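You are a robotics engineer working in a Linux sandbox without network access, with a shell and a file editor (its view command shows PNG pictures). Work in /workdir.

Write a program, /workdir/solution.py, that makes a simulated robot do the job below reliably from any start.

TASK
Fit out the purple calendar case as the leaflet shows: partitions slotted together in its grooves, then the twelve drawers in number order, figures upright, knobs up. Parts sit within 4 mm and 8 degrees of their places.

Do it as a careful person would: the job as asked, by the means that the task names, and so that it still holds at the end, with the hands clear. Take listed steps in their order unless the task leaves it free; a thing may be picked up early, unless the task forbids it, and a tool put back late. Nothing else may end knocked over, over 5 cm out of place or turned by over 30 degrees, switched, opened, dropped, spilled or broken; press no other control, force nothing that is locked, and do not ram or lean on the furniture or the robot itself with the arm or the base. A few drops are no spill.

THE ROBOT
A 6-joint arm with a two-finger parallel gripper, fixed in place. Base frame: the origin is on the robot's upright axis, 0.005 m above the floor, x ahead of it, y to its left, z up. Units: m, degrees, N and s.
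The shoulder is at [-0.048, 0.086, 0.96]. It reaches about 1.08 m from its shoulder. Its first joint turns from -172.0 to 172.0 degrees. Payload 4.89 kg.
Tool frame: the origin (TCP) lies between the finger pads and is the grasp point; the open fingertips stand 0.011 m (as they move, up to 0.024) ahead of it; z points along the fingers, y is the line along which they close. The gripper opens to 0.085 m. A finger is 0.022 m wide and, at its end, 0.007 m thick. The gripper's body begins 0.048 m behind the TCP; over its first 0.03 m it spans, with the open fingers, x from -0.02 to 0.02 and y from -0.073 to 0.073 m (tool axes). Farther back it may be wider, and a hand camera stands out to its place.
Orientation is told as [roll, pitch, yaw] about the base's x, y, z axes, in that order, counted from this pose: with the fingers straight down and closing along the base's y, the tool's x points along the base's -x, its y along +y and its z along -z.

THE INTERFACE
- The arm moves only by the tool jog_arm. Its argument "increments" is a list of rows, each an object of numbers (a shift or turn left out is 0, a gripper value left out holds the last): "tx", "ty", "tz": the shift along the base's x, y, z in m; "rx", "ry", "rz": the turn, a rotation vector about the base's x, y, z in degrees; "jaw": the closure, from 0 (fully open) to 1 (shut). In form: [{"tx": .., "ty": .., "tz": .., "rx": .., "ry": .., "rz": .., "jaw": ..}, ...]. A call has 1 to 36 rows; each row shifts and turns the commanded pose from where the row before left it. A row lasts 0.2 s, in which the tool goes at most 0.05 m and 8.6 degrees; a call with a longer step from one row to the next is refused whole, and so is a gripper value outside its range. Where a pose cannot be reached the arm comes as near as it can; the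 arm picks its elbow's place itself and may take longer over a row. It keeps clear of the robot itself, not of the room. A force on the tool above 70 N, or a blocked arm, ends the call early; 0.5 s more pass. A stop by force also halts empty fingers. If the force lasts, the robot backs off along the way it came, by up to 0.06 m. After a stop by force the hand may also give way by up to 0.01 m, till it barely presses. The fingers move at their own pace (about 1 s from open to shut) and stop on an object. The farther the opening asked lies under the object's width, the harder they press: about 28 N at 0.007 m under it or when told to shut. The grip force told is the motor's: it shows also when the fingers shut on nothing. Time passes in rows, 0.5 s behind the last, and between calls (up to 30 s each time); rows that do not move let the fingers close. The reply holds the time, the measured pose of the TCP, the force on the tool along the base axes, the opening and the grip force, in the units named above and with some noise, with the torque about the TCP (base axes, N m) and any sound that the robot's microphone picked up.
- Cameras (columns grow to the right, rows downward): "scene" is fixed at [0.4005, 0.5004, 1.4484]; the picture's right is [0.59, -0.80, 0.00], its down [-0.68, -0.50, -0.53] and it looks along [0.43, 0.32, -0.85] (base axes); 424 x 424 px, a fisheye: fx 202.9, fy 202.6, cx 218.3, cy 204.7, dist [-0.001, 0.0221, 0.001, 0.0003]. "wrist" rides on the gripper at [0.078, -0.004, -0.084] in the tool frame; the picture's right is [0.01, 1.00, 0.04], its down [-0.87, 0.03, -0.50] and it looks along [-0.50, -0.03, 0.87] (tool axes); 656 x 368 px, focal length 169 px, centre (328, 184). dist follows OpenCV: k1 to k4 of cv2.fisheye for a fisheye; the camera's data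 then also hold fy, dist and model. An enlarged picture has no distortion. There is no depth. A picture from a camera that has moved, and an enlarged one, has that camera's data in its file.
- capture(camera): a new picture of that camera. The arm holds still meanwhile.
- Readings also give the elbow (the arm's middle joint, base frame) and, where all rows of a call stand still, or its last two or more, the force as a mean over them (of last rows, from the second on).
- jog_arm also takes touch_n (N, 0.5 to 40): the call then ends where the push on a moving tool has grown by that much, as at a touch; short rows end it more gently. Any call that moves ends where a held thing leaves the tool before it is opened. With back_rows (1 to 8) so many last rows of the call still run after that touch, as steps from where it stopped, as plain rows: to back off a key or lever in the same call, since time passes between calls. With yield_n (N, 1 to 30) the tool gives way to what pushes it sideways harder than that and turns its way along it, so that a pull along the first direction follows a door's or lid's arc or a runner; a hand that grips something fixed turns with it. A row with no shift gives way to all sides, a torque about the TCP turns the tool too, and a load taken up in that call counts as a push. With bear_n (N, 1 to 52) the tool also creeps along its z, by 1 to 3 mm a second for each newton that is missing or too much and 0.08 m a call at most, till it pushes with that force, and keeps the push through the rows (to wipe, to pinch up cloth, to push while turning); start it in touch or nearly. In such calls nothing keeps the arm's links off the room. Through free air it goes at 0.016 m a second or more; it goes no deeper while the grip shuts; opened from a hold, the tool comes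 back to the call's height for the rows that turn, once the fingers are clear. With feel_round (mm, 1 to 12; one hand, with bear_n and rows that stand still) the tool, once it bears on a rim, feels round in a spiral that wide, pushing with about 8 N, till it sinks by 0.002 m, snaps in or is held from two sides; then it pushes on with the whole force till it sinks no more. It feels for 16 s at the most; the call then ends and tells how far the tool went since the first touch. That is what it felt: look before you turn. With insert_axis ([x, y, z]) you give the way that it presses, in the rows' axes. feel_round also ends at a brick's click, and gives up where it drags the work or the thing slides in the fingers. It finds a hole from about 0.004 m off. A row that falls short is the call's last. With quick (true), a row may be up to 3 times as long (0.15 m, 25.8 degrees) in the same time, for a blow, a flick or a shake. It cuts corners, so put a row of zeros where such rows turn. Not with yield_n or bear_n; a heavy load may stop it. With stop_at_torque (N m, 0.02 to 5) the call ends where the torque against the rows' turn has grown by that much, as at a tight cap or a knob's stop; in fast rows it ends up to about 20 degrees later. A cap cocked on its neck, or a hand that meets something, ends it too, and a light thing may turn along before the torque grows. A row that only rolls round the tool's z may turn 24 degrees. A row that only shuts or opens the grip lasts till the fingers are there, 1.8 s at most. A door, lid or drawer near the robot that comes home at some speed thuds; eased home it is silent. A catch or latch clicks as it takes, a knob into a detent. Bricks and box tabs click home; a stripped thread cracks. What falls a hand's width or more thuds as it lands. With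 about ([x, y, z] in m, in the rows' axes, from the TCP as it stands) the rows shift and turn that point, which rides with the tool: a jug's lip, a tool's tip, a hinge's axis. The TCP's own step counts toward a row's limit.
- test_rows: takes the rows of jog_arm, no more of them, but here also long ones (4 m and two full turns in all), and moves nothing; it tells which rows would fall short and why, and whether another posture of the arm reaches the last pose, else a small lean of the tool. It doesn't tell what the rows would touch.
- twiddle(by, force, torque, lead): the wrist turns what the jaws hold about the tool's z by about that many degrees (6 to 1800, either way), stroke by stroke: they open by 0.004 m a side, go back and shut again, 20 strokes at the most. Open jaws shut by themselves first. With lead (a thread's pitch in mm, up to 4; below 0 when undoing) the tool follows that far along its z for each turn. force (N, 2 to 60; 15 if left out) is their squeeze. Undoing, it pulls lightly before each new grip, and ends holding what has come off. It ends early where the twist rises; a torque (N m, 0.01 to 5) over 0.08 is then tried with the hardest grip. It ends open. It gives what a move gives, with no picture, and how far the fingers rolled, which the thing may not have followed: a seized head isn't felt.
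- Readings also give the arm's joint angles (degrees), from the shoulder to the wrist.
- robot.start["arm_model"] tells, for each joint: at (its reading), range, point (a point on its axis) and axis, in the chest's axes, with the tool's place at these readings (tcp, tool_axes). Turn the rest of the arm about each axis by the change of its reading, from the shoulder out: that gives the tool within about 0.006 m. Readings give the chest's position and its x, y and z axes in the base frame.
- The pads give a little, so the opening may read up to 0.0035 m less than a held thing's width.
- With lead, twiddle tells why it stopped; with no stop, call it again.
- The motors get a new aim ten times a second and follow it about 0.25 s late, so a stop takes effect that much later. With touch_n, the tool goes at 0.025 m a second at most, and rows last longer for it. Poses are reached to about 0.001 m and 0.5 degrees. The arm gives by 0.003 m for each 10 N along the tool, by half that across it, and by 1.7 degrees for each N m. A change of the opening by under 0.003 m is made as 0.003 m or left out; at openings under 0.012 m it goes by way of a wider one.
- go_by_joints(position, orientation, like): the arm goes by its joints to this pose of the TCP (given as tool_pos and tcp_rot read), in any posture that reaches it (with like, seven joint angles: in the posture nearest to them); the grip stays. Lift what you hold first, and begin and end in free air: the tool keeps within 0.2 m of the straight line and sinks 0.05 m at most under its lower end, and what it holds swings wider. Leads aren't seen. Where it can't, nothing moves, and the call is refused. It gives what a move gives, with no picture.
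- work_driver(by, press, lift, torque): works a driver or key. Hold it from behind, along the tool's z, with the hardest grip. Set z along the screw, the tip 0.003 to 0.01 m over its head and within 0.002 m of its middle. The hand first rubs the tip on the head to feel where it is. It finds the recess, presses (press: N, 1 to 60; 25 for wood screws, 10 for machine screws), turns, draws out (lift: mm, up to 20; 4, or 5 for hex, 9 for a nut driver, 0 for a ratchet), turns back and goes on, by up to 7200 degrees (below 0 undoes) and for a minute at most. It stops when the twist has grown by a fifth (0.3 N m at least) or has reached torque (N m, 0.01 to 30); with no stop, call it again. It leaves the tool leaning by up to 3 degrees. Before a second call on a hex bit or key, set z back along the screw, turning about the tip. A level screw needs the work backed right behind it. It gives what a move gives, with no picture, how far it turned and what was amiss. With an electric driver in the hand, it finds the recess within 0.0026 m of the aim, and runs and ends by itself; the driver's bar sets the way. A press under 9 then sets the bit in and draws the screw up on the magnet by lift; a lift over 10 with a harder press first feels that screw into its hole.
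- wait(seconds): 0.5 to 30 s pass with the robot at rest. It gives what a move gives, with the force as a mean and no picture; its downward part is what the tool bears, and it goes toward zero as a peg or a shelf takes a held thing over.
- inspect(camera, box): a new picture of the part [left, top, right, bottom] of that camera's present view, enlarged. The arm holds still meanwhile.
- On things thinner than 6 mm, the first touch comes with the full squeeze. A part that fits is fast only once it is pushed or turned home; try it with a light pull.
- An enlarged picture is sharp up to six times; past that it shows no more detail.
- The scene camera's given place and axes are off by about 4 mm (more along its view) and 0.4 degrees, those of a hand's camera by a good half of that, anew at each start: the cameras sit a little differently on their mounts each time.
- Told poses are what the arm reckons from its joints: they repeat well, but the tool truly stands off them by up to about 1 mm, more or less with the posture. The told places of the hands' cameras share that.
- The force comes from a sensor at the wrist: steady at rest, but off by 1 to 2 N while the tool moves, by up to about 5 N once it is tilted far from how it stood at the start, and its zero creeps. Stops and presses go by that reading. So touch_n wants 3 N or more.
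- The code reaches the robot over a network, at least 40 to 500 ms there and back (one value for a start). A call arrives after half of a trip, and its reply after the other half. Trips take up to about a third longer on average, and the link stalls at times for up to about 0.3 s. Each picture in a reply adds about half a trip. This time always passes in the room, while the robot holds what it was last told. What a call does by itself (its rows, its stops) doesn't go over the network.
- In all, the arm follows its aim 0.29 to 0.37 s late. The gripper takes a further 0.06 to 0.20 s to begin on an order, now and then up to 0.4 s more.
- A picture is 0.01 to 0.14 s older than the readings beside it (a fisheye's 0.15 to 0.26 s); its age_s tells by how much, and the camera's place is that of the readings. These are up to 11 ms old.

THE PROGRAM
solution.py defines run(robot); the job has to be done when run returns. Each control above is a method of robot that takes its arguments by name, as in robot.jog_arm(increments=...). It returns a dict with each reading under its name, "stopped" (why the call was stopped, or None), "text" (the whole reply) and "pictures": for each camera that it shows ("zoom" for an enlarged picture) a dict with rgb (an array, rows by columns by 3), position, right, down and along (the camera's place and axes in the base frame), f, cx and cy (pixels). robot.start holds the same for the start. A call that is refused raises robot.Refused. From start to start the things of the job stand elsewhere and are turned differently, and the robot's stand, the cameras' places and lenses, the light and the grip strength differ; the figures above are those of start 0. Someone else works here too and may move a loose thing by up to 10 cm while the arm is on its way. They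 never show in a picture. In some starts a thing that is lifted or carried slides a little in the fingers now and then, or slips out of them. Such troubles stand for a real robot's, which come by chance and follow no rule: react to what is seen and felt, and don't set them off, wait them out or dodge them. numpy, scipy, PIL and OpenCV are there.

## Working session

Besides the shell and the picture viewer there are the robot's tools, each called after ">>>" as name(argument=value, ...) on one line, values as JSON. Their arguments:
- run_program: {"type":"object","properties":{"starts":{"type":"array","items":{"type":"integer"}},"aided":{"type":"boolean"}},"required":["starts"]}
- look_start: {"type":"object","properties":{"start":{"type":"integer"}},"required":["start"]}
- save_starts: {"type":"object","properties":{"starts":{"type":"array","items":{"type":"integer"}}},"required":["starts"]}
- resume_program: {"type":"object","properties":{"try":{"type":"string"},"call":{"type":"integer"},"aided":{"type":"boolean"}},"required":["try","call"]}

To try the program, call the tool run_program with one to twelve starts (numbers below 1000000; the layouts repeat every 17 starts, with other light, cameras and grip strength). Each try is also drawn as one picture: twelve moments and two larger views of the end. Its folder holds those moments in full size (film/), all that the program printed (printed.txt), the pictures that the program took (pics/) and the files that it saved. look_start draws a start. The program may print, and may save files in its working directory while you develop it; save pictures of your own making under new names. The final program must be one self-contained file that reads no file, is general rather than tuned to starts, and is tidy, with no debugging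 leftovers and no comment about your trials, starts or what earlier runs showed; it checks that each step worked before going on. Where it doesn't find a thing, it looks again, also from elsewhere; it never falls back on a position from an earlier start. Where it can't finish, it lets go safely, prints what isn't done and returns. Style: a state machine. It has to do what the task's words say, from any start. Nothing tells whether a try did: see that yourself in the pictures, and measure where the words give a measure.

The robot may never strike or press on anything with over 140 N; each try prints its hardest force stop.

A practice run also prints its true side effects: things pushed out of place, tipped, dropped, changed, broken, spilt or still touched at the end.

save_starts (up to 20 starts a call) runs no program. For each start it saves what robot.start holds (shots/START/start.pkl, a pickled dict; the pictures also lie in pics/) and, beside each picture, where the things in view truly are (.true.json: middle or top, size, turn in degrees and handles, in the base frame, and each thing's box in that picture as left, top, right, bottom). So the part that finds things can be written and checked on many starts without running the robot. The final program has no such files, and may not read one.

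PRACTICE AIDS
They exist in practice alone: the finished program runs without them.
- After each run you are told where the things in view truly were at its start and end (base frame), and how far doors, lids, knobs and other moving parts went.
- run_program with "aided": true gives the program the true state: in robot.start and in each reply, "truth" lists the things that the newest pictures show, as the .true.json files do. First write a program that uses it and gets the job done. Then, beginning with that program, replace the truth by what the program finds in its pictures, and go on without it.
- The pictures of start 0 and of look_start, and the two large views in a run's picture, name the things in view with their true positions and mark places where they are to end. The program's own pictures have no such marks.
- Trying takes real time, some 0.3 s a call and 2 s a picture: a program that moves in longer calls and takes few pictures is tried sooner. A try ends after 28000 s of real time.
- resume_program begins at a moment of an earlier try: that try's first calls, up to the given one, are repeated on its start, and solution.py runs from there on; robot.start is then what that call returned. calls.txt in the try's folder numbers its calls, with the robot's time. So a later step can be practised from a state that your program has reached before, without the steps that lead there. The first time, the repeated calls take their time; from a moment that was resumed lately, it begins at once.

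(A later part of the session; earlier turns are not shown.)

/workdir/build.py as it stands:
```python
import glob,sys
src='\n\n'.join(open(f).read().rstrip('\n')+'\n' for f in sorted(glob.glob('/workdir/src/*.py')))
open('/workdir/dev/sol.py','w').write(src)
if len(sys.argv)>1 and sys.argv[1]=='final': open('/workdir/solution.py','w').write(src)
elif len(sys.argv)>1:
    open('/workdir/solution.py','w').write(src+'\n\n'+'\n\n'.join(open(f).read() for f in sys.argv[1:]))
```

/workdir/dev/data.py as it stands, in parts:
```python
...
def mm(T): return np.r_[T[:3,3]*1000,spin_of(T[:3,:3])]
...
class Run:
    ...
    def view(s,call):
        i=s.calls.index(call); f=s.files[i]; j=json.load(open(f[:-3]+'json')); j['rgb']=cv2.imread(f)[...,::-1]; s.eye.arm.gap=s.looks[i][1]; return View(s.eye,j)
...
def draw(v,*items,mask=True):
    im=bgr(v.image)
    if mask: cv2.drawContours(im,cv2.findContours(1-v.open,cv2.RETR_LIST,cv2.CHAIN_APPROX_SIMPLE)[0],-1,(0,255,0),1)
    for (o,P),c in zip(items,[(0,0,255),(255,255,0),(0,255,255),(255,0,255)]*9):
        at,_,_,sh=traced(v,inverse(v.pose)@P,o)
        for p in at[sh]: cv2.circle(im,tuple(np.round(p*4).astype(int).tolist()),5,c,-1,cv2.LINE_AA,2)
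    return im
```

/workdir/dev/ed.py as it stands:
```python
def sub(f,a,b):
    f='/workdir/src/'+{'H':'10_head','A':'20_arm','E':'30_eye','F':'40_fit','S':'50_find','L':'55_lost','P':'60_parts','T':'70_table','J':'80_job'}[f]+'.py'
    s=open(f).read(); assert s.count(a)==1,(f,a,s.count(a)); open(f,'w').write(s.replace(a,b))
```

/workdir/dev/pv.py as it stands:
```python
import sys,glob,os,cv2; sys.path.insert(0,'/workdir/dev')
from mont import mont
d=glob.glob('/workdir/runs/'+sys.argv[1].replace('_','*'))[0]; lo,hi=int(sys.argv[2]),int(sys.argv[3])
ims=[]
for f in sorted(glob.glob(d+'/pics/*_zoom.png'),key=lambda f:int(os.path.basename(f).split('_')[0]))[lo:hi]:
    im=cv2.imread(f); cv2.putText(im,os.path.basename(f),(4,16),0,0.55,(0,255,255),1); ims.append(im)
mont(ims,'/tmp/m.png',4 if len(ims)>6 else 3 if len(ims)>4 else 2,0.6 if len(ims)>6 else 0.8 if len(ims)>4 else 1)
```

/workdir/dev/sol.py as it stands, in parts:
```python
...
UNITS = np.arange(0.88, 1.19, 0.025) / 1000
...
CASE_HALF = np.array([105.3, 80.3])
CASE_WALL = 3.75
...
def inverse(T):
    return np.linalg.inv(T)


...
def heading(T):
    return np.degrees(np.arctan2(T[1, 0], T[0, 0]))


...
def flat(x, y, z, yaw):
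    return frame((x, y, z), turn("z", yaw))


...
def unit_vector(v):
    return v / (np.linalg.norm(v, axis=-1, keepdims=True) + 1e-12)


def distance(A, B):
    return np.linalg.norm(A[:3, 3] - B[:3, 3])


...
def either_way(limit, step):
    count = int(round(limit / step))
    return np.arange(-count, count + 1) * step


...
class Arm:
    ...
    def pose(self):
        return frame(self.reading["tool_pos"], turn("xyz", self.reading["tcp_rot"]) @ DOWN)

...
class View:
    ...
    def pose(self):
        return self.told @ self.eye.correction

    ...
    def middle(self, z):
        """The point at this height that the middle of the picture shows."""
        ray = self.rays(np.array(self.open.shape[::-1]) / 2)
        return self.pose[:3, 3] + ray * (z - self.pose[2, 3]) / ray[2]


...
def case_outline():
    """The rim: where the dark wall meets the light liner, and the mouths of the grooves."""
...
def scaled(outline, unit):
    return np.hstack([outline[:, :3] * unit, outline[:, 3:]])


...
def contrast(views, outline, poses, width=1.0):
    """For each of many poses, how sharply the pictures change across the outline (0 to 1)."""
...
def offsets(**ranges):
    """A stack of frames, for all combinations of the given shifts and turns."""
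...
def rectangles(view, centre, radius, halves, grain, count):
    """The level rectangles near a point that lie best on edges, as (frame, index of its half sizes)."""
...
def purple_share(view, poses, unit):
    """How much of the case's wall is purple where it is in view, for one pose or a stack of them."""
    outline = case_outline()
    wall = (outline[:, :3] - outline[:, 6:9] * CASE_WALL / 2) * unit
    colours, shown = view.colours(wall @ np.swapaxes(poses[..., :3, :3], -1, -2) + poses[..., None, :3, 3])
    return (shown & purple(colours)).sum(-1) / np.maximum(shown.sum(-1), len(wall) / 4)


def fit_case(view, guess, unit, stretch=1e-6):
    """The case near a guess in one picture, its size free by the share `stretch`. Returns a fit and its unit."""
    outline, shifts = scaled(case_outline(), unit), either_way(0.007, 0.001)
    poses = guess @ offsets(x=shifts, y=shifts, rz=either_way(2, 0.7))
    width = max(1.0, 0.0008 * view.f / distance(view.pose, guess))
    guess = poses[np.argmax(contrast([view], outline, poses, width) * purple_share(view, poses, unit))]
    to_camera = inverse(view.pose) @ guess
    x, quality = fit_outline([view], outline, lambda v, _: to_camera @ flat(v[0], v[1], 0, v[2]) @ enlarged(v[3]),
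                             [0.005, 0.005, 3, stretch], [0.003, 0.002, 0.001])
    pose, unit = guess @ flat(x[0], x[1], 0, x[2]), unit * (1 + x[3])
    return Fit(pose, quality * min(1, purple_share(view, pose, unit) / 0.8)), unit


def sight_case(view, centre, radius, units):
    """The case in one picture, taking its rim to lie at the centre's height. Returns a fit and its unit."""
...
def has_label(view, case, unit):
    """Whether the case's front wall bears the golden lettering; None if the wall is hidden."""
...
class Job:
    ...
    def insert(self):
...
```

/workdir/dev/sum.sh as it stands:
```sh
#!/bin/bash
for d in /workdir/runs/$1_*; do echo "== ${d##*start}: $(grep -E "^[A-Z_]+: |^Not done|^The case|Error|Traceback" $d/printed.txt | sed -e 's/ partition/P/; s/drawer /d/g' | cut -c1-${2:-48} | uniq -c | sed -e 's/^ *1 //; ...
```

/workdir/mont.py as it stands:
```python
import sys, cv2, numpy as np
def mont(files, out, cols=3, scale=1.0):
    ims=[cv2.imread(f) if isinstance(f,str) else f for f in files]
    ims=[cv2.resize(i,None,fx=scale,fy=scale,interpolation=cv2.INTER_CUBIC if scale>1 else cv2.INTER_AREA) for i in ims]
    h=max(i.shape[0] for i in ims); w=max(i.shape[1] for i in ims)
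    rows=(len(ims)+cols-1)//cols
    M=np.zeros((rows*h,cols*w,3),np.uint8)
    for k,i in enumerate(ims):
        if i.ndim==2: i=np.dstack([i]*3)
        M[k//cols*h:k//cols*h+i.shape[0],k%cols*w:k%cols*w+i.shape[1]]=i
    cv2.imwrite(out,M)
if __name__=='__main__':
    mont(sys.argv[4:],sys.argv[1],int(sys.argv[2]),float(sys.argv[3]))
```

>>> run_program(starts=[3002,3003,3005,3010], aided=true)

```text
start 3002: the program ran to its end; ended at 840 s after 474 calls; force stops 0; side effects: none; picture: runs/022_start3002/film.png
truly, at the start (base frame, m): purple calendar case middle [0.693, 0.275, 0.772], turned 118.0 degrees; long partition middle [0.574, 0.601, 0.776], turned -110.0 degrees; long partition middle [0.616, 0.587, 0.776], turned -110.0 degrees; short partition middle [0.657, 0.572, 0.776], turned 70.0 degrees; short partition middle [0.698, 0.558, 0.776], turned 70.0 degrees; short partition middle [0.739, 0.543, 0.776], turned 70.0 degrees; day one drawer middle [0.749, 0.104, 0.777], turned -158.0 degrees; day two drawer middle [0.773, -0.074, 0.777], turned 77.0 degrees; day three drawer middle [0.991, -0.044, 0.777], turned 58.0 degrees; day four drawer middle [0.876, 0.284, 0.777], turned -118.0 degrees; day five drawer middle [0.914, 0.07, 0.777], turned 25.0 degrees; day six drawer middle [0.844, 0.182, 0.777], turned 92.0 degrees; day seven drawer middle [0.849, -0.012, 0.777], turned 91.0 degrees; day eight drawer middle [0.687, 0.02, 0.777], turned 69.0 degrees; day nine drawer middle [0.671, -0.086, 0.777], turned 179.0 degrees; day ten drawer middle [0.76, -0.152, 0.777], turned 47.0 degrees
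truly, at the end (base frame, m): purple calendar case middle [0.693, 0.275, 0.772], turned 118.0 degrees; long partition middle [0.672, 0.264, 0.774], turned 118.0 degrees; long partition middle [0.715, 0.287, 0.774], turned 118.0 degrees; short partition middle [0.67, 0.319, 0.774], turned 28.0 degrees; short partition middle [0.693, 0.275, 0.774], turned 28.0 degrees; short partition middle [0.717, 0.232, 0.774], turned 28.0 degrees; day one drawer middle [0.685, 0.187, 0.781], turned 118.0 degrees; day two drawer middle [0.662, 0.23, 0.781], turned 118.0 degrees; day three drawer middle [0.639, 0.273, 0.781], turned 118.0 degrees; day four drawer middle [0.615, 0.317, 0.781], turned 118.0 degrees; day five drawer middle [0.729, 0.211, 0.781], turned 118.0 degrees; day six drawer middle [0.704, 0.253, 0.781], turned 118.0 degrees; day seven drawer middle [0.682, 0.296, 0.781], turned 119.0 degrees; day eight drawer middle [0.658, 0.34, 0.781], turned 118.0 degrees; day nine drawer middle [0.772, 0.233, 0.781], turned 119.0 degrees; day ten drawer middle [0.748, 0.277, 0.781], turned 118.0 degrees

start 3003: the program ran to its end; ended at 1203 s after 596 calls; force stops 0; side effects: none; picture: runs/022_start3003/film.png
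truly, at the start (base frame, m): purple calendar case middle [0.73, 0.296, 0.771], turned -85.0 degrees; long partition middle [0.712, 0.529, 0.774], turned -68.0 degrees; long partition middle [0.758, 0.541, 0.774], turned -68.0 degrees; short partition middle [0.796, 0.563, 0.774], turned 112.0 degrees; short partition middle [0.838, 0.581, 0.774], turned 112.0 degrees; short partition middle [0.879, 0.598, 0.774], turned 112.0 degrees; day one drawer middle [0.983, 0.005, 0.776], turned 39.0 degrees; day two drawer middle [0.866, 0.062, 0.776], turned -1.0 degrees; day three drawer middle [0.759, 0.092, 0.776], turned 95.0 degrees; day four drawer middle [0.855, -0.129, 0.776], turned -68.0 degrees; day five drawer middle [0.768, 0.028, 0.776], turned -94.0 degrees; day six drawer middle [0.691, -0.101, 0.776], turned 162.0 degrees; day seven drawer middle [0.668, 0.001, 0.776], turned 95.0 degrees; day eight drawer middle [0.648, 0.104, 0.776], turned 135.0 degrees; day nine drawer middle [0.594, 0.011, 0.776], turned -152.0 degrees; day ten drawer middle [0.888, 0.184, 0.776], turned -55.0 degrees
truly, at the end (base frame, m): purple calendar case middle [0.731, 0.296, 0.77], turned -85.0 degrees; long partition middle [0.757, 0.298, 0.772], turned -85.0 degrees; long partition middle [0.705, 0.293, 0.772], turned -85.0 degrees; short partition middle [0.735, 0.245, 0.772], turned -175.0 degrees; short partition middle [0.731, 0.295, 0.772], turned -175.0 degrees; short partition middle [0.726, 0.346, 0.772], turned -175.0 degrees; day one drawer middle [0.774, 0.377, 0.78], turned -84.0 degrees; day two drawer middle [0.78, 0.326, 0.78], turned -85.0 degrees; day three drawer middle [0.785, 0.275, 0.78], turned -85.0 degrees; day four drawer middle [0.79,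 0.224, 0.78], turned -85.0 degrees; day five drawer middle [0.725, 0.372, 0.78], turned -85.0 degrees; day six drawer middle [0.729, 0.322, 0.78], turned -85.0 degrees; day seven drawer middle [0.734, 0.27, 0.78], turned -85.0 degrees; day eight drawer middle [0.738, 0.219, 0.78], turned -87.0 degrees; day nine drawer middle [0.673, 0.368, 0.78], turned -85.0 degrees; day ten drawer middle [0.678, 0.317, 0.78], turned -85.0 degrees

start 3005: the program ran to its end; ended at 1013 s after 486 calls; force stops 0; side effects: none; picture: runs/022_start3005/film.png
truly, at the start (base frame, m): purple calendar case middle [0.722, 0.314, 0.772], turned -81.0 degrees; long partition middle [0.596, 0.611, 0.776], turned -89.0 degrees; long partition middle [0.641, 0.612, 0.776], turned -89.0 degrees; short partition middle [0.685, 0.613, 0.776], turned 91.0 degrees; short partition middle [0.73, 0.614, 0.776], turned 91.0 degrees; short partition middle [0.775, 0.615, 0.776], turned -89.0 degrees; day one drawer middle [0.658, 0.007, 0.777], turned 66.0 degrees; day two drawer middle [0.59, 0.312, 0.777], turned -179.0 degrees; day three drawer middle [0.838, -0.052, 0.777], turned 126.0 degrees; day four drawer middle [0.565, -0.143, 0.777], turned 89.0 degrees; day five drawer middle [0.926, 0.116, 0.777], turned -114.0 degrees; day six drawer middle [0.827, 0.056, 0.777], turned -136.0 degrees; day seven drawer middle [0.587, 0.06, 0.777], turned -30.0 degrees; day eight drawer middle [0.803, 0.132, 0.777], turned -35.0 degrees; day nine drawer middle [0.715, 0.143, 0.777], turned -115.0 degrees; day ten drawer middle [0.949, -0.047, 0.777], turned -1.0 degrees
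truly, at the end (base frame, m): purple calendar case middle [0.722, 0.314, 0.772], turned -82.0 degrees; long partition middle [0.747, 0.318, 0.774], turned -82.0 degrees; long partition middle [0.698, 0.31, 0.774], turned -81.0 degrees; short partition middle [0.73, 0.264, 0.774], turned -172.0 degrees; short partition middle [0.722, 0.314, 0.774], turned -172.0 degrees; short partition middle [0.715, 0.364, 0.774], turned 8.0 degrees; day one drawer middle [0.761, 0.397, 0.781], turned -79.0 degrees; day two drawer middle [0.769, 0.346, 0.781], turned -81.0 degrees; day three drawer middle [0.777, 0.297, 0.781], turned -82.0 degrees; day four drawer middle [0.784, 0.247, 0.781], turned -82.0 degrees; day five drawer middle [0.711, 0.389, 0.781], turned -81.0 degrees; day six drawer middle [0.719, 0.339, 0.781], turned -81.0 degrees; day seven drawer middle [0.726, 0.288, 0.781], turned -81.0 degrees; day eight drawer middle [0.733, 0.239, 0.781], turned -82.0 degrees; day nine drawer middle [0.661, 0.382, 0.781], turned -81.0 degrees; day ten drawer middle [0.669, 0.331, 0.781], turned -82.0 degrees

start 3010: the program ran to its end; ended at 1034 s after 540 calls; force stops 0; side effects: none; picture: runs/022_start3010/film.png
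truly, at the start (base frame, m): purple calendar case middle [0.677, 0.255, 0.771], turned -103.0 degrees; long partition middle [0.677, 0.567, 0.775], turned -102.0 degrees; long partition middle [0.718, 0.558, 0.775], turned -102.0 degrees; short partition middle [0.76, 0.55, 0.775], turned 78.0 degrees; short partition middle [0.801, 0.541, 0.775], turned 78.0 degrees; short partition middle [0.842, 0.533, 0.775], turned 78.0 degrees; day one drawer middle [0.832, 0.354, 0.776], turned 163.0 degrees; day two drawer middle [0.559, 0.064, 0.776], turned 78.0 degrees; day three drawer middle [0.549, -0.12, 0.776], turned 15.0 degrees; day four drawer middle [0.557, -0.022, 0.776], turned -149.0 degrees; day five drawer middle [0.793, -0.081, 0.776], turned 157.0 degrees; day six drawer middle [0.686, 0.013, 0.776], turned -71.0 degrees; day seven drawer middle [0.799, 0.036, 0.776], turned 120.0 degrees; day eight drawer middle [0.812, 0.171, 0.776], turned 120.0 degrees; day nine drawer middle [0.534, 0.401, 0.776], turned -169.0 degrees; day ten drawer middle [0.688, -0.169, 0.776], turned -8.0 degrees
truly, at the end (base frame, m): purple calendar case middle [0.676, 0.254, 0.771], turned -103.0 degrees; long partition middle [0.653, 0.26, 0.773], turned -103.0 degrees; long partition middle [0.699, 0.249, 0.773], turned -103.0 degrees; short partition middle [0.687, 0.301, 0.773], turned -13.0 degrees; short partition middle [0.676, 0.254, 0.773], turned -13.0 degrees; short partition middle [0.665, 0.208, 0.773], turned 167.0 degrees; day one drawer middle [0.613, 0.196, 0.779], turned 77.0 degrees; day two drawer middle [0.624, 0.242, 0.779], turned 77.0 degrees; day three drawer middle [0.635, 0.288, 0.779], turned 77.0 degrees; day four drawer middle [0.646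, 0.336, 0.779], turned 77.0 degrees; day five drawer middle [0.659, 0.184, 0.779], turned 76.0 degrees; day six drawer middle [0.671, 0.231, 0.779], turned 77.0 degrees; day seven drawer middle [0.681, 0.278, 0.779], turned 76.0 degrees; day eight drawer middle [0.693, 0.324, 0.779], turned 76.0 degrees; day nine drawer middle [0.706, 0.174, 0.779], turned 77.0 degrees; day ten drawer middle [0.717, 0.22, 0.779], turned 76.0 degrees
```

```bash
cd /workdir; dev/sum.sh 022; head -12 runs/022_start3010/printed.txt; python3 dev/pv.py 022_3010 0 12
```

```text
== 3002: MEASURE_CASE: the case's label isn't in view|The case is fitted out.|
== 3003: CHECK: a longP doesn't sit home|APPROACH: d7 isn't where it was|The case is fitted out.|
== 3005: INSERT: a longP caught on an edge|The case is fitted out.|
== 3010: 5 MEASURE_CASE: the case's label isn't in view|TAKE: d3 isn't between the fingers|The case is fitted out.|
find_case 0 2 
measure_case 2 10 
MEASURE_CASE: the case's label isn't in view
!! recover 10 None 0.0851 [784.9 262.2 953.8]
recover 10 10 
find_case 10 12 
measure_case 12 20 
MEASURE_CASE: the case's label isn't in view
!! recover 20 None 0.0851 [785.  261.6 954.6]
recover 20 20 
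find_case 20 22 
measure_case 22 30 
```

View /tmp/m.png

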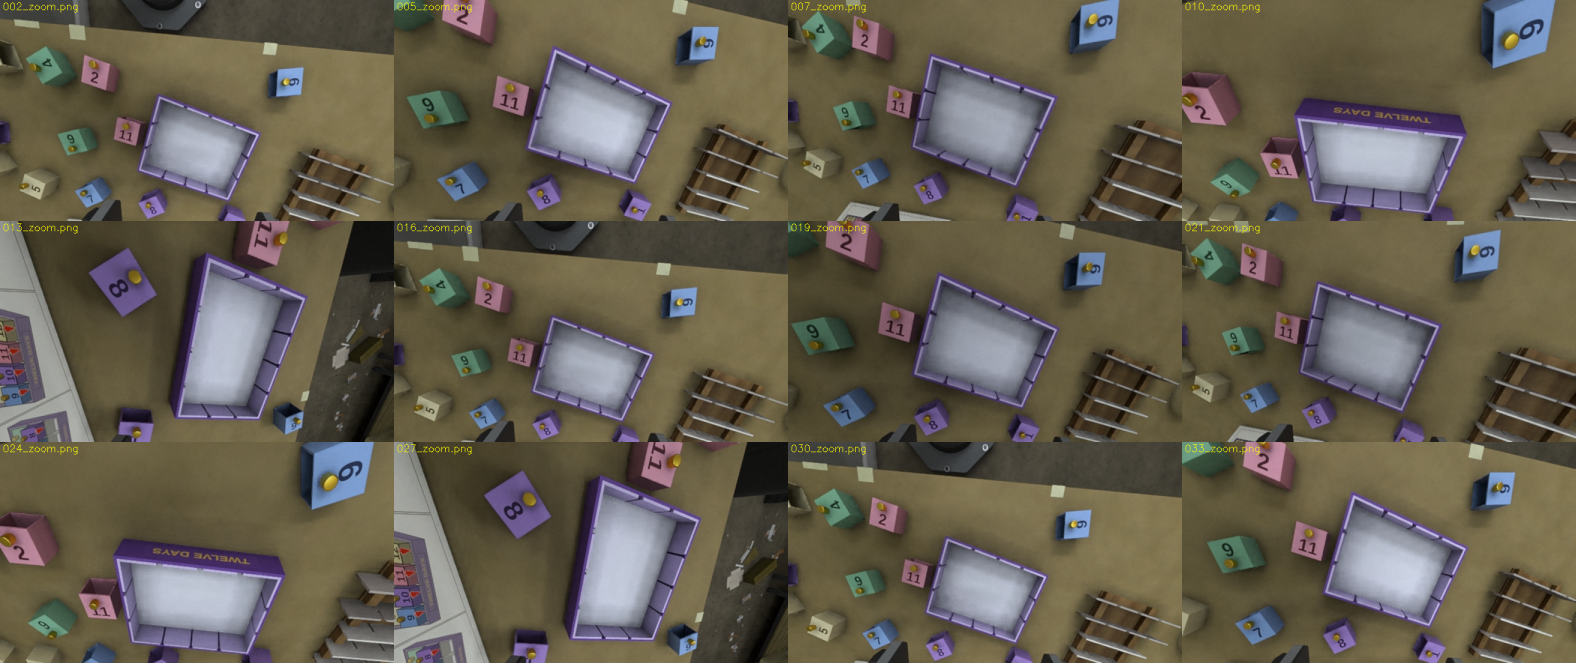

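```bash
cd /workdir && cat > dev/t_case.py <<'E'
import sys; sys.path.insert(0,'/workdir/dev')
from data import *
from multiprocessing import Pool
def one(d):
    R=Run(os.path.basename(d)); R.eye.correction=np.eye(4)
    keys=[k for k in R.st['snaps'] if k[1]=='measure_case']; s0=[v for k,v in R.st['snaps'].items() if k[1]=='survey'][0]; true=s0['case']
    out=[]
    for key in keys:
        z=R.st['start']['chest position'][2]-0.17
        v0=R.view(max(c for c in R.calls if c<=key[0])); fit,u0=sight_case(v0,v0.middle(z),0.38,UNITS)
        cs=[c for c in R.calls if c>key[0]]; views=[R.view(c) for c in cs[:3]]
        (left,unit),(right,u2)=(sight_case(v,fit.pose[:3,3],0.2,UNITS) for v in views[:2])
        first, baseline = views[0].pose[:3, 3], views[1].pose[:3, 3] - views[0].pose[:3, 3]
        stretch = baseline @ baseline / ((baseline + left.pose[:3, 3] - right.pose[:3, 3]) @ baseline)
        case, u = flat(*(first + (left.pose[:3, 3] - first) * stretch), heading(left.pose)), unit * stretch
        front=sorted((case,case@flat(0,0,0,180)),key=lambda T:T[:3,1]@unit_vector(np.array([0.06,0,0])-T[:3,3]*(1,1,0)))[0]
        out.append('%s q%.2f %.2f u%.3f %.3f -> %.3f true %.3f err %s label %s should %s'%(d[-13:],left.quality,right.quality,unit*1000,u2*1000,u*1000,R.u*1000,(case[:3,3]-true[:3,3])*1000,has_label(views[2],front,u),front[:3,1]@true[:3,1]>0))
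    return out
if __name__=='__main__':
    ds=[d for p in sys.argv[1:] for d in sorted(glob.glob('/workdir/runs/%s*'%p))]
    with Pool(6) as P:
        for o in P.map(one,ds): print('\n'.join(o))
E
nproc; python3 build.py; python3 dev/t_case.py 022 019 017
```

```text
2
022_start3002 q0.88 0.99 u0.900 1.015 -> 1.013 true 0.992 err [  0.17 -12.48 -42.7 ] label None should False
022_start3002 q0.99 1.00 u1.009 1.015 -> 0.989 true 0.992 err [ 0.74 -5.65  1.06] label False should False
022_start3003 q0.99 1.00 u1.049 1.045 -> 1.033 true 1.029 err [-2.76  2.84 -0.19] label True should True
022_start3005 q1.00 0.99 u1.036 1.039 -> 1.014 true 1.015 err [-3.81 -2.66  0.39] label True should True
022_start3010 q0.93 0.99 u0.989 0.980 -> 1.000 true 0.963 err [-1.62 -0.78 -7.11] label None should False
022_start3010 q0.93 0.99 u0.989 0.980 -> 0.994 true 0.963 err [-1.65 -0.97 -5.25] label None should False
022_start3010 q0.93 0.99 u0.989 0.979 -> 0.997 true 0.963 err [-1.81 -0.17 -6.13] label None should False
022_start3010 q0.70 1.00 u0.997 0.980 -> 1.005 true 0.963 err [-0.54 -0.92 -6.29] label None should False
022_start3010 q0.93 1.00 u0.989 0.979 -> 1.001 true 0.963 err [-1.14 -0.9  -7.31] label None should False
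022_start3010 q0.93 0.74 u0.989 0.886 -> 1.117 true 0.963 err [ -0.26   7.53 -42.72] label None should False
/019_start229 q0.99 0.99 u0.945 0.944 -> 0.979 true 0.982 err [1.06 0.16 0.37] label False should False
/019_start240 q0.97 0.99 u1.069 1.069 -> 1.046 true 1.049 err [-0.15 -0.48 -0.75] label False should False
/019_start241 q1.00 0.99 u0.945 0.945 -> 0.982 true 1.003 err [1.51 1.51 0.71] label True should True
/019_start242 q0.99 0.99 u0.985 0.986 -> 0.976 true 0.977 err [-1.21  0.2   0.32] label False should False
/019_start243 q0.99 0.99 u1.019 1.019 -> 1.051 true 1.043 err [-0.08  0.34  0.48] label True should True
/019_start244 q1.00 0.98 u1.110 1.113 -> 1.087 true 1.101 err [ 2.44 -1.31  0.5 ] label True should True
/019_start245 q0.99 0.99 u0.976 0.975 -> 0.976 true 0.964 err [-2.87  1.13 -0.3 ] label True should True
/019_start246 q1.00 1.00 u0.942 0.941 -> 0.974 true 0.980 err [-2.54 -0.62 -0.23] label False should False
/017_start220 q1.00 1.00 u1.004 1.006 -> 1.014 true 1.028 err [ 1.93 -1.11  0.43] label True should True
/017_start221 q0.99 0.99 u1.030 1.028 -> 1.051 true 1.052 err [-0.59  2.08 -0.58] label False should False
/017_start222 q0.99 0.99 u0.962 0.963 -> 0.947 true 0.960 err [ 2.4  -0.48  1.  ] label True should True
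/017_start224 q0.98 0.99 u0.976 0.979 -> 1.014 true 1.004 err [-2.   -3.19 -0.05] label True should True
/017_start225 q0.90 0.92 u0.991 0.992 -> 0.986 true 0.978 err [-2.73 -0.28 -0.19] label False should False
/017_start226 q0.98 0.97 u1.010 1.010 -> 1.042 true 1.040 err [-0.04  0.91  0.15] label True should True
/017_start228 q0.99 1.00 u0.968 0.971 -> 0.966 true 0.963 err [-2.03 -2.45  0.22] label True should True
/017_start229 q0.99 0.99 u0.945 0.944 -> 0.980 true 0.982 err [ 1.12  0.23 -0.01] label False should False
/017_start231 q0.98 0.94 u1.006 1.013 -> 1.002 true 0.992 err [ 0.82  2.86 -4.28] label False should False
/017_start232 q0.97 0.48 u1.058 1.084 -> 1.064 true 1.031 err [ 1.21  0.74 -7.35] label None should True
```

```bash
cd /workdir && cat > /tmp/c2.py <<'E'
import sys; sys.path.insert(0,'/workdir/dev')
from data import *
ims=[]
for name,ki,vi in [('022*3002',0,0),('022*3010',0,0),('022*3010',5,1),('017*232',0,1)]:
    R=Run(name); R.eye.correction=np.eye(4)
    key=[k for k in R.st['snaps'] if k[1]=='measure_case'][ki]
    z=R.st['start']['chest position'][2]-0.17
    v0=R.view(max(c for c in R.calls if c<=key[0])); fit,u0=sight_case(v0,v0.middle(z),0.38,UNITS)
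    v=R.view([c for c in R.calls if c>key[0]][vi])
    print(name,'u0',u0,fit.quality)
    for guess,index in rectangles(v,fit.pose[:3,3],0.2,np.outer(UNITS,CASE_HALF-CASE_WALL),0.0025,12):
        f,u=fit_case(v,guess,UNITS[index],0.03); print('   ',mm(guess)[[0,1,5]],round(UNITS[index]*1000,3),'->',mm(f.pose)[[0,1,5]],round(u*1000,3),round(f.quality,2))
    f,u=sight_case(v,fit.pose[:3,3],0.2,UNITS)
    ims.append(cv2.resize(draw(v,(scaled(case_outline(),u),f.pose))[40:340,160:500],None,fx=2,fy=2))
mont(ims,'/tmp/m.png',2,1)
E
python3 /tmp/c2.py
```

```text
022*3002 u0 0.0010307659496272784 0.91875
    [695.21 269.91 118.1 ] 1.03 -> [695.85 269.53 118.33] 1.028 0.82
    [688.9 255.2 118.1] 0.905 -> [690.74 257.27 118.36] 0.9 0.88
    [695.21 269.91 118.1 ] 0.98 -> [693.1  266.9  118.34] 0.981 0.57
    [696.39 267.7  118.1 ] 1.08 -> [692.38 262.64 118.33] 1.071 0.29
    [696.69 256.53 118.1 ] 0.93 -> [693.85 256.73 118.32] 0.926 0.64
    [704.34 263.44 118.1 ] 0.905 -> [705.3  265.05 118.38] 0.907 0.6
    [678.3  275.05 118.1 ] 0.93 -> [684.09 274.84 118.31] 0.926 0.57
    [687.37 268.4  119.66] 0.955 -> [692.64 263.76 118.37] 0.956 0.48
    [705.35 267.13 119.66] 0.955 -> [699.14 267.85 118.43] 0.961 0.59
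    [700.65 275.65 118.1 ] 0.955 -> [694.55 277.09 118.31] 0.956 0.63
    [713.31 262.56 118.1 ] 0.88 -> [709.16 263.33 118.42] 0.874 0.44
    [705.99 276.12 119.66] 1.03 -> [702.1  272.87 118.4 ] 1.027 0.34
022*3010 u0 0.0009791211434608735 1.0
    [673.43 255.58  77.7 ] 1.005 -> [674.49 253.41  76.86] 0.989 0.93
    [680.54 241.23  77.7 ] 0.88 -> [675.28 244.05  76.83] 0.871 0.64
    [677.7  252.02  76.14] 0.955 -> [676.14 252.36  76.94] 0.953 0.48
    [660.99 245.49  77.7 ] 0.88 -> [665.63 246.73  76.85] 0.881 0.66
    [666.1  257.17  77.7 ] 0.93 -> [672.46 260.25  76.88] 0.937 0.59
    [684.8  260.77  77.7 ] 0.93 -> [681.7  258.52  78.2 ] 0.928 0.55
    [681.07 243.68  77.7 ] 0.93 -> [677.61 249.08  76.92] 0.924 0.45
    [684.26 258.33  77.7 ] 0.88 -> [682.   251.68  76.88] 0.876 0.54
    [674.04 258.07  76.14] 0.905 -> [681.99 261.41  76.91] 0.905 0.71
    [675.27 252.62  76.14] 1.055 -> [679.17 245.11  76.89] 1.067 0.3
    [671.05 245.93  76.14] 0.905 -> [678.62 246.82  76.87] 0.905 0.68
    [663.77 247.73  76.14] 0.93 -> [669.77 251.34  76.88] 0.929 0.47
022*3010 u0 0.0009781099524506498 1.0
    [675.45 255.14  77.7 ] 1.005 -> [675.8  252.22  76.95] 1.001 0.61
    [677.28 252.12  76.14] 0.955 -> [673.11 258.09  76.92] 0.949 0.49
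    [685.73 265.48  76.14] 0.905 -> [680.81 259.75  76.99] 0.917 0.62
    [680.34 243.64  76.14] 0.905 -> [678.   246.14  77.12] 0.908 0.61
    [667.59 254.3   77.7 ] 0.955 -> [673.1  258.14  76.91] 0.949 0.49
    [665.71 267.85  76.14] 0.88 -> [669.51 266.12  76.95] 0.88 0.67
    [676.52 260.03  77.7 ] 1.055 -> [670.99 262.95  76.99] 1.051 0.26
    [675.14 265.45  77.7 ] 0.88 -> [669.83 265.42  76.94] 0.886 0.74
    [662.12 253.28  76.14] 0.88 -> [664.95 246.5   76.89] 0.88 0.63
    [673.66 247.86  76.14] 1.055 -> [666.6  247.79  77.  ] 1.063 0.29
    [674.82 263.02  76.14] 0.93 -> [680.81 259.73  77.  ] 0.917 0.61
    [671.83 250.89  76.14] 0.88 -> [664.95 246.5   76.89] 0.88 0.63
017*232 u0 0.001057169242358302 0.9875
    [732.08 294.9   94.79] 1.105 -> [729.1  297.69  95.17] 1.084 0.48
    [734.78 292.62  94.79] 1.03 -> [728.59 298.15  95.18] 1.026 0.3
    [742.67 288.26  94.79] 0.98 -> [738.24 287.7   95.18] 0.978 0.43
    [724.61 294.27  94.79] 1.005 -> [727.41 288.99  95.16] 1.0 0.34
    [725.23 286.8   94.79] 1.005 -> [727.4  288.98  95.16] 1.0 0.34
    [735.07 285.12  93.24] 1.005 -> [738.11 287.97  95.08] 0.98 0.4
    [741.   308.19  94.79] 0.98 -> [736.78 303.92  95.22] 0.977 0.37
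    [720.46 283.89  94.79] 0.955 -> [724.4  284.11  95.16] 0.955 0.4
    [730.01 289.71  94.79] 0.955 -> [724.4  284.11  95.16] 0.955 0.4
    [752.01 296.57  94.79] 1.105 -> [747.32 302.11  95.13] 1.111 0.09
    [718.37 308.8   94.79] 0.955 -> [720.76 306.74  95.2 ] 0.935 0.4
    [733.74 305.07  94.79] 1.005 -> [727.85 298.98  95.18] 1.017 0.29
```

View /tmp/m.png

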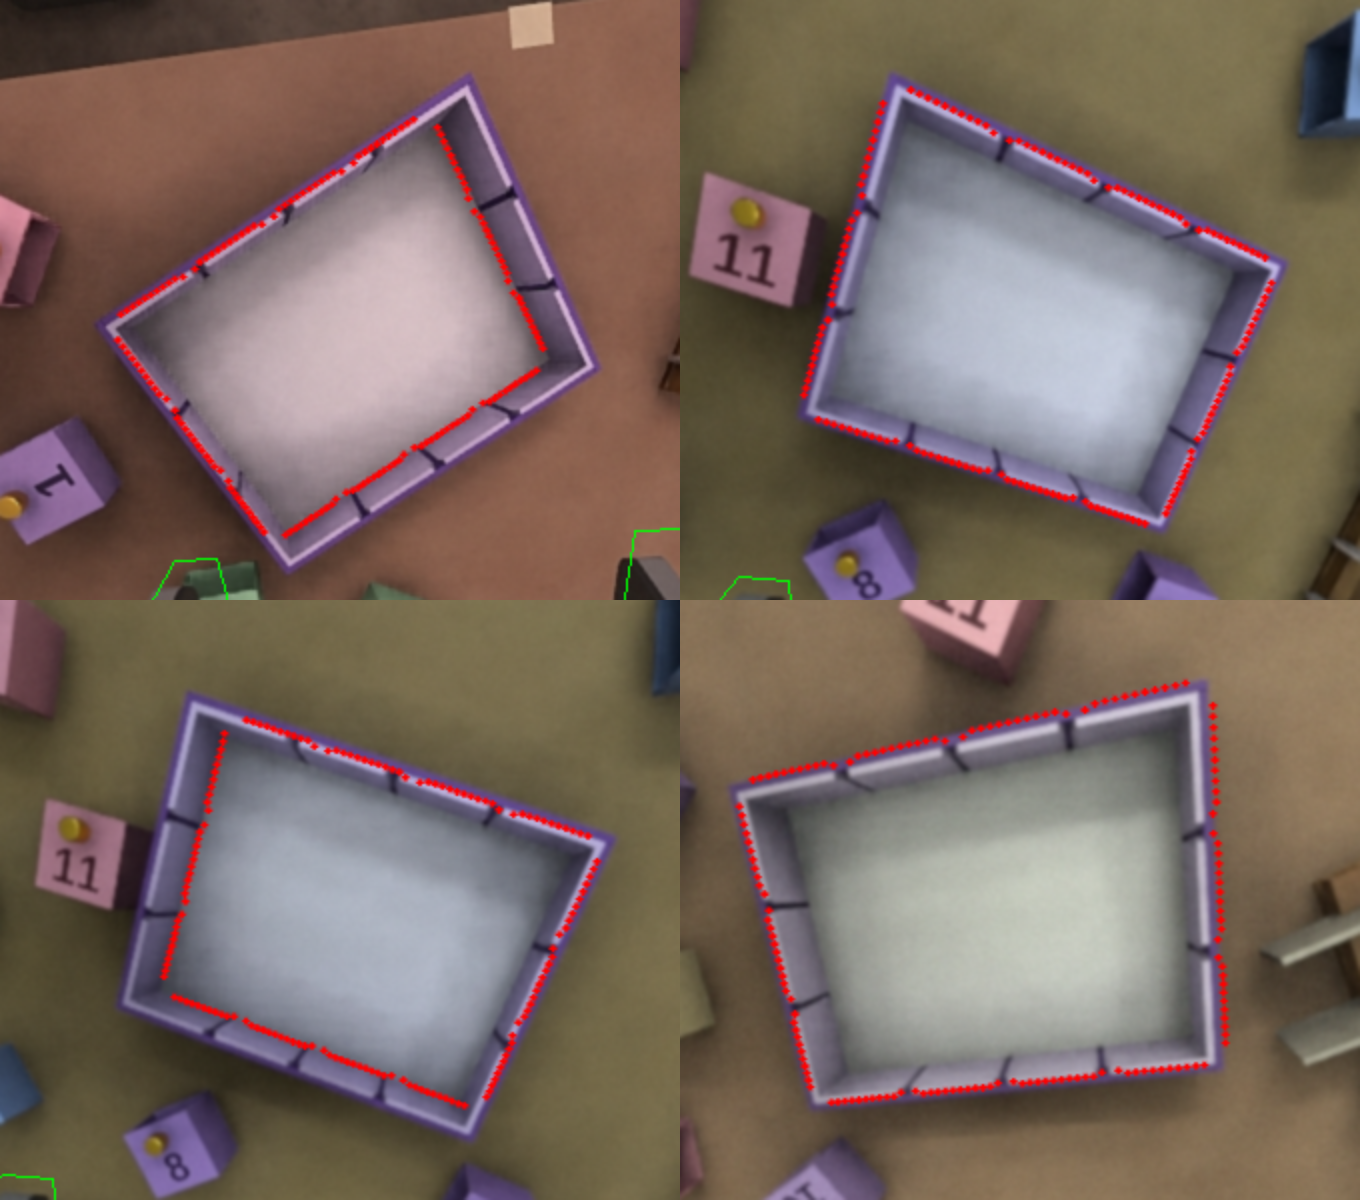

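```bash
cd /workdir && python3 - <<'E'
import sys; sys.path.insert(0,'dev')
from ed import *
sub('S','''    outline, shifts = scaled(case_outline(), unit), either_way(0.007, 0.001)
    poses = guess @ offsets(x=shifts, y=shifts, rz=either_way(2, 0.7))
    width = max(1.0, 0.0008 * view.f / distance(view.pose, guess))
    guess = poses[np.argmax(contrast([view], outline, poses, width) * purple_share(view, poses, unit))]
    to_camera = inverse(view.pose) @ guess
''','''    units, shifts = unit * (1 + either_way(stretch, 0.01)), either_way(0.007, 0.001)
    poses = guess @ offsets(x=shifts, y=shifts, rz=either_way(2, 0.7))
    width = max(1.0, 0.0008 * view.f / distance(view.pose, guess))
    scores = [contrast([view], scaled(case_outline(), u), poses, width) * purple_share(view, poses, u) for u in units]
    size, place = divmod(np.argmax(scores), len(poses))
    unit, guess = units[size], poses[place]
    outline, to_camera = scaled(case_outline(), unit), inverse(view.pose) @ guess
''')
E
python3 build.py; time python3 dev/t_case.py 022 019 017 020 018
```

```text
022_start3002 q1.00 0.99 u1.009 1.015 -> 0.989 true 0.992 err [ 0.64 -5.49  0.76] label False should False
022_start3002 q0.99 1.00 u1.009 1.015 -> 0.989 true 0.992 err [ 0.74 -5.65  1.06] label False should False
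022_start3003 q0.99 1.00 u1.049 1.045 -> 1.033 true 1.029 err [-2.76  2.84 -0.18] label True should True
022_start3005 q1.00 0.99 u1.036 1.039 -> 1.014 true 1.015 err [-3.81 -2.66  0.4 ] label True should True
022_start3010 q0.98 0.99 u0.979 0.980 -> 0.971 true 0.963 err [-1.77  0.23 -1.17] label True should False
022_start3010 q0.99 0.99 u0.979 0.980 -> 0.964 true 0.963 err [-2.    0.25  0.67] label True should False
022_start3010 q0.99 0.99 u0.979 0.979 -> 0.967 true 0.963 err [-1.99  0.52 -0.04] label True should False
022_start3010 q0.99 1.00 u0.979 0.980 -> 0.967 true 0.963 err [-1.59  0.22 -0.25] label True should False
022_start3010 q1.00 1.00 u0.979 0.979 -> 0.971 true 0.963 err [-1.59  0.23 -1.26] label True should False
022_start3010 q0.99 0.99 u0.979 0.980 -> 0.966 true 0.963 err [-1.96  0.34  0.14] label True should False
/019_start229 q0.99 0.99 u0.945 0.944 -> 0.979 true 0.982 err [1.06 0.16 0.37] label False should False
/019_start240 q0.97 0.99 u1.069 1.069 -> 1.046 true 1.049 err [-0.14 -0.47 -0.76] label False should False
/019_start241 q1.00 0.99 u0.945 0.945 -> 0.982 true 1.003 err [1.51 1.51 0.72] label True should True
/019_start242 q0.99 0.99 u0.985 0.986 -> 0.976 true 0.977 err [-1.21  0.2   0.32] label False should False
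/019_start243 q0.99 0.99 u1.019 1.019 -> 1.051 true 1.043 err [-0.08  0.34  0.47] label True should True
/019_start244 q1.00 0.98 u1.110 1.113 -> 1.087 true 1.101 err [ 2.44 -1.31  0.5 ] label True should True
/019_start245 q0.99 0.99 u0.976 0.975 -> 0.976 true 0.964 err [-2.87  1.13 -0.3 ] label True should True
/019_start246 q1.00 1.00 u0.942 0.941 -> 0.974 true 0.980 err [-2.54 -0.62 -0.23] label False should False
/017_start220 q1.00 1.00 u1.004 1.006 -> 1.014 true 1.028 err [ 1.93 -1.11  0.43] label True should True
/017_start221 q0.99 0.99 u1.030 1.028 -> 1.051 true 1.052 err [-0.59  2.08 -0.57] label False should False
/017_start222 q0.99 0.99 u0.962 0.963 -> 0.947 true 0.960 err [ 2.4  -0.48  1.  ] label True should True
/017_start224 q0.98 0.99 u0.976 0.979 -> 1.014 true 1.004 err [-2.   -3.19 -0.07] label True should True
/017_start225 q1.00 0.99 u0.980 0.981 -> 0.979 true 0.978 err [-0.47 -0.13 -1.19] label False should False
/017_start226 q0.98 0.97 u1.010 1.010 -> 1.042 true 1.040 err [-0.04  0.91  0.14] label True should True
/017_start228 q0.99 1.00 u0.968 0.971 -> 0.966 true 0.963 err [-2.03 -2.46  0.22] label True should True
/017_start229 q0.99 0.99 u0.945 0.944 -> 0.980 true 0.982 err [ 1.12  0.23 -0.  ] label False should False
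/017_start231 q0.98 0.99 u1.006 1.003 -> 0.985 true 0.992 err [0.48 1.98 0.97] label False should False
/017_start232 q0.97 0.99 u1.058 1.058 -> 1.038 true 1.031 err [ 0.77 -0.48  0.14] label True should True
/020_start210 q0.97 1.00 u1.146 1.144 -> 1.122 true 1.106 err [-0.71  0.1   0.54] label True should True
/020_start213 q0.99 0.99 u0.903 0.906 -> 0.945 true 0.959 err [ 0.42 -2.6   0.57] label True should False
/020_start225 q0.99 0.99 u0.980 0.981 -> 0.979 true 0.979 err [-0.5  -0.14 -1.21] label False should False
/020_start229 q0.99 1.00 u0.945 0.944 -> 0.980 true 0.981 err [1.11 0.25 0.17] label False should False
/020_start241 q0.99 0.99 u0.944 0.944 -> 0.983 true 1.002 err [1.62 1.47 0.63] label True should True
/020_start244 q1.00 1.00 u1.110 1.113 -> 1.089 true 1.101 err [ 2.57 -1.29  0.01] label True should True
/018_start210 q0.98 0.99 u1.146 1.144 -> 1.122 true 1.107 err [-0.78  0.13  0.67] label True should True
/018_start213 q0.99 1.00 u0.903 0.906 -> 0.943 true 0.959 err [ 0.47 -2.62  0.96] label True should True
/018_start214 q1.00 0.99 u1.008 1.007 -> 0.993 true 0.995 err [-2.65  1.3  -1.08] label False should False
/018_start216 q0.98 0.99 u1.043 1.046 -> 1.036 true 1.048 err [ 2.67 -2.56  0.15] label True should True
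/018_start225 q0.99 0.99 u0.980 0.981 -> 0.978 true 0.978 err [-0.54 -0.21 -1.13] label False should False
/018_start229 q0.98 0.99 u0.945 0.944 -> 0.979 true 0.982 err [1.15 0.16 0.56] label False should False
real	9m38.284s
user	16m38.455s
sys	2m0.343s
```

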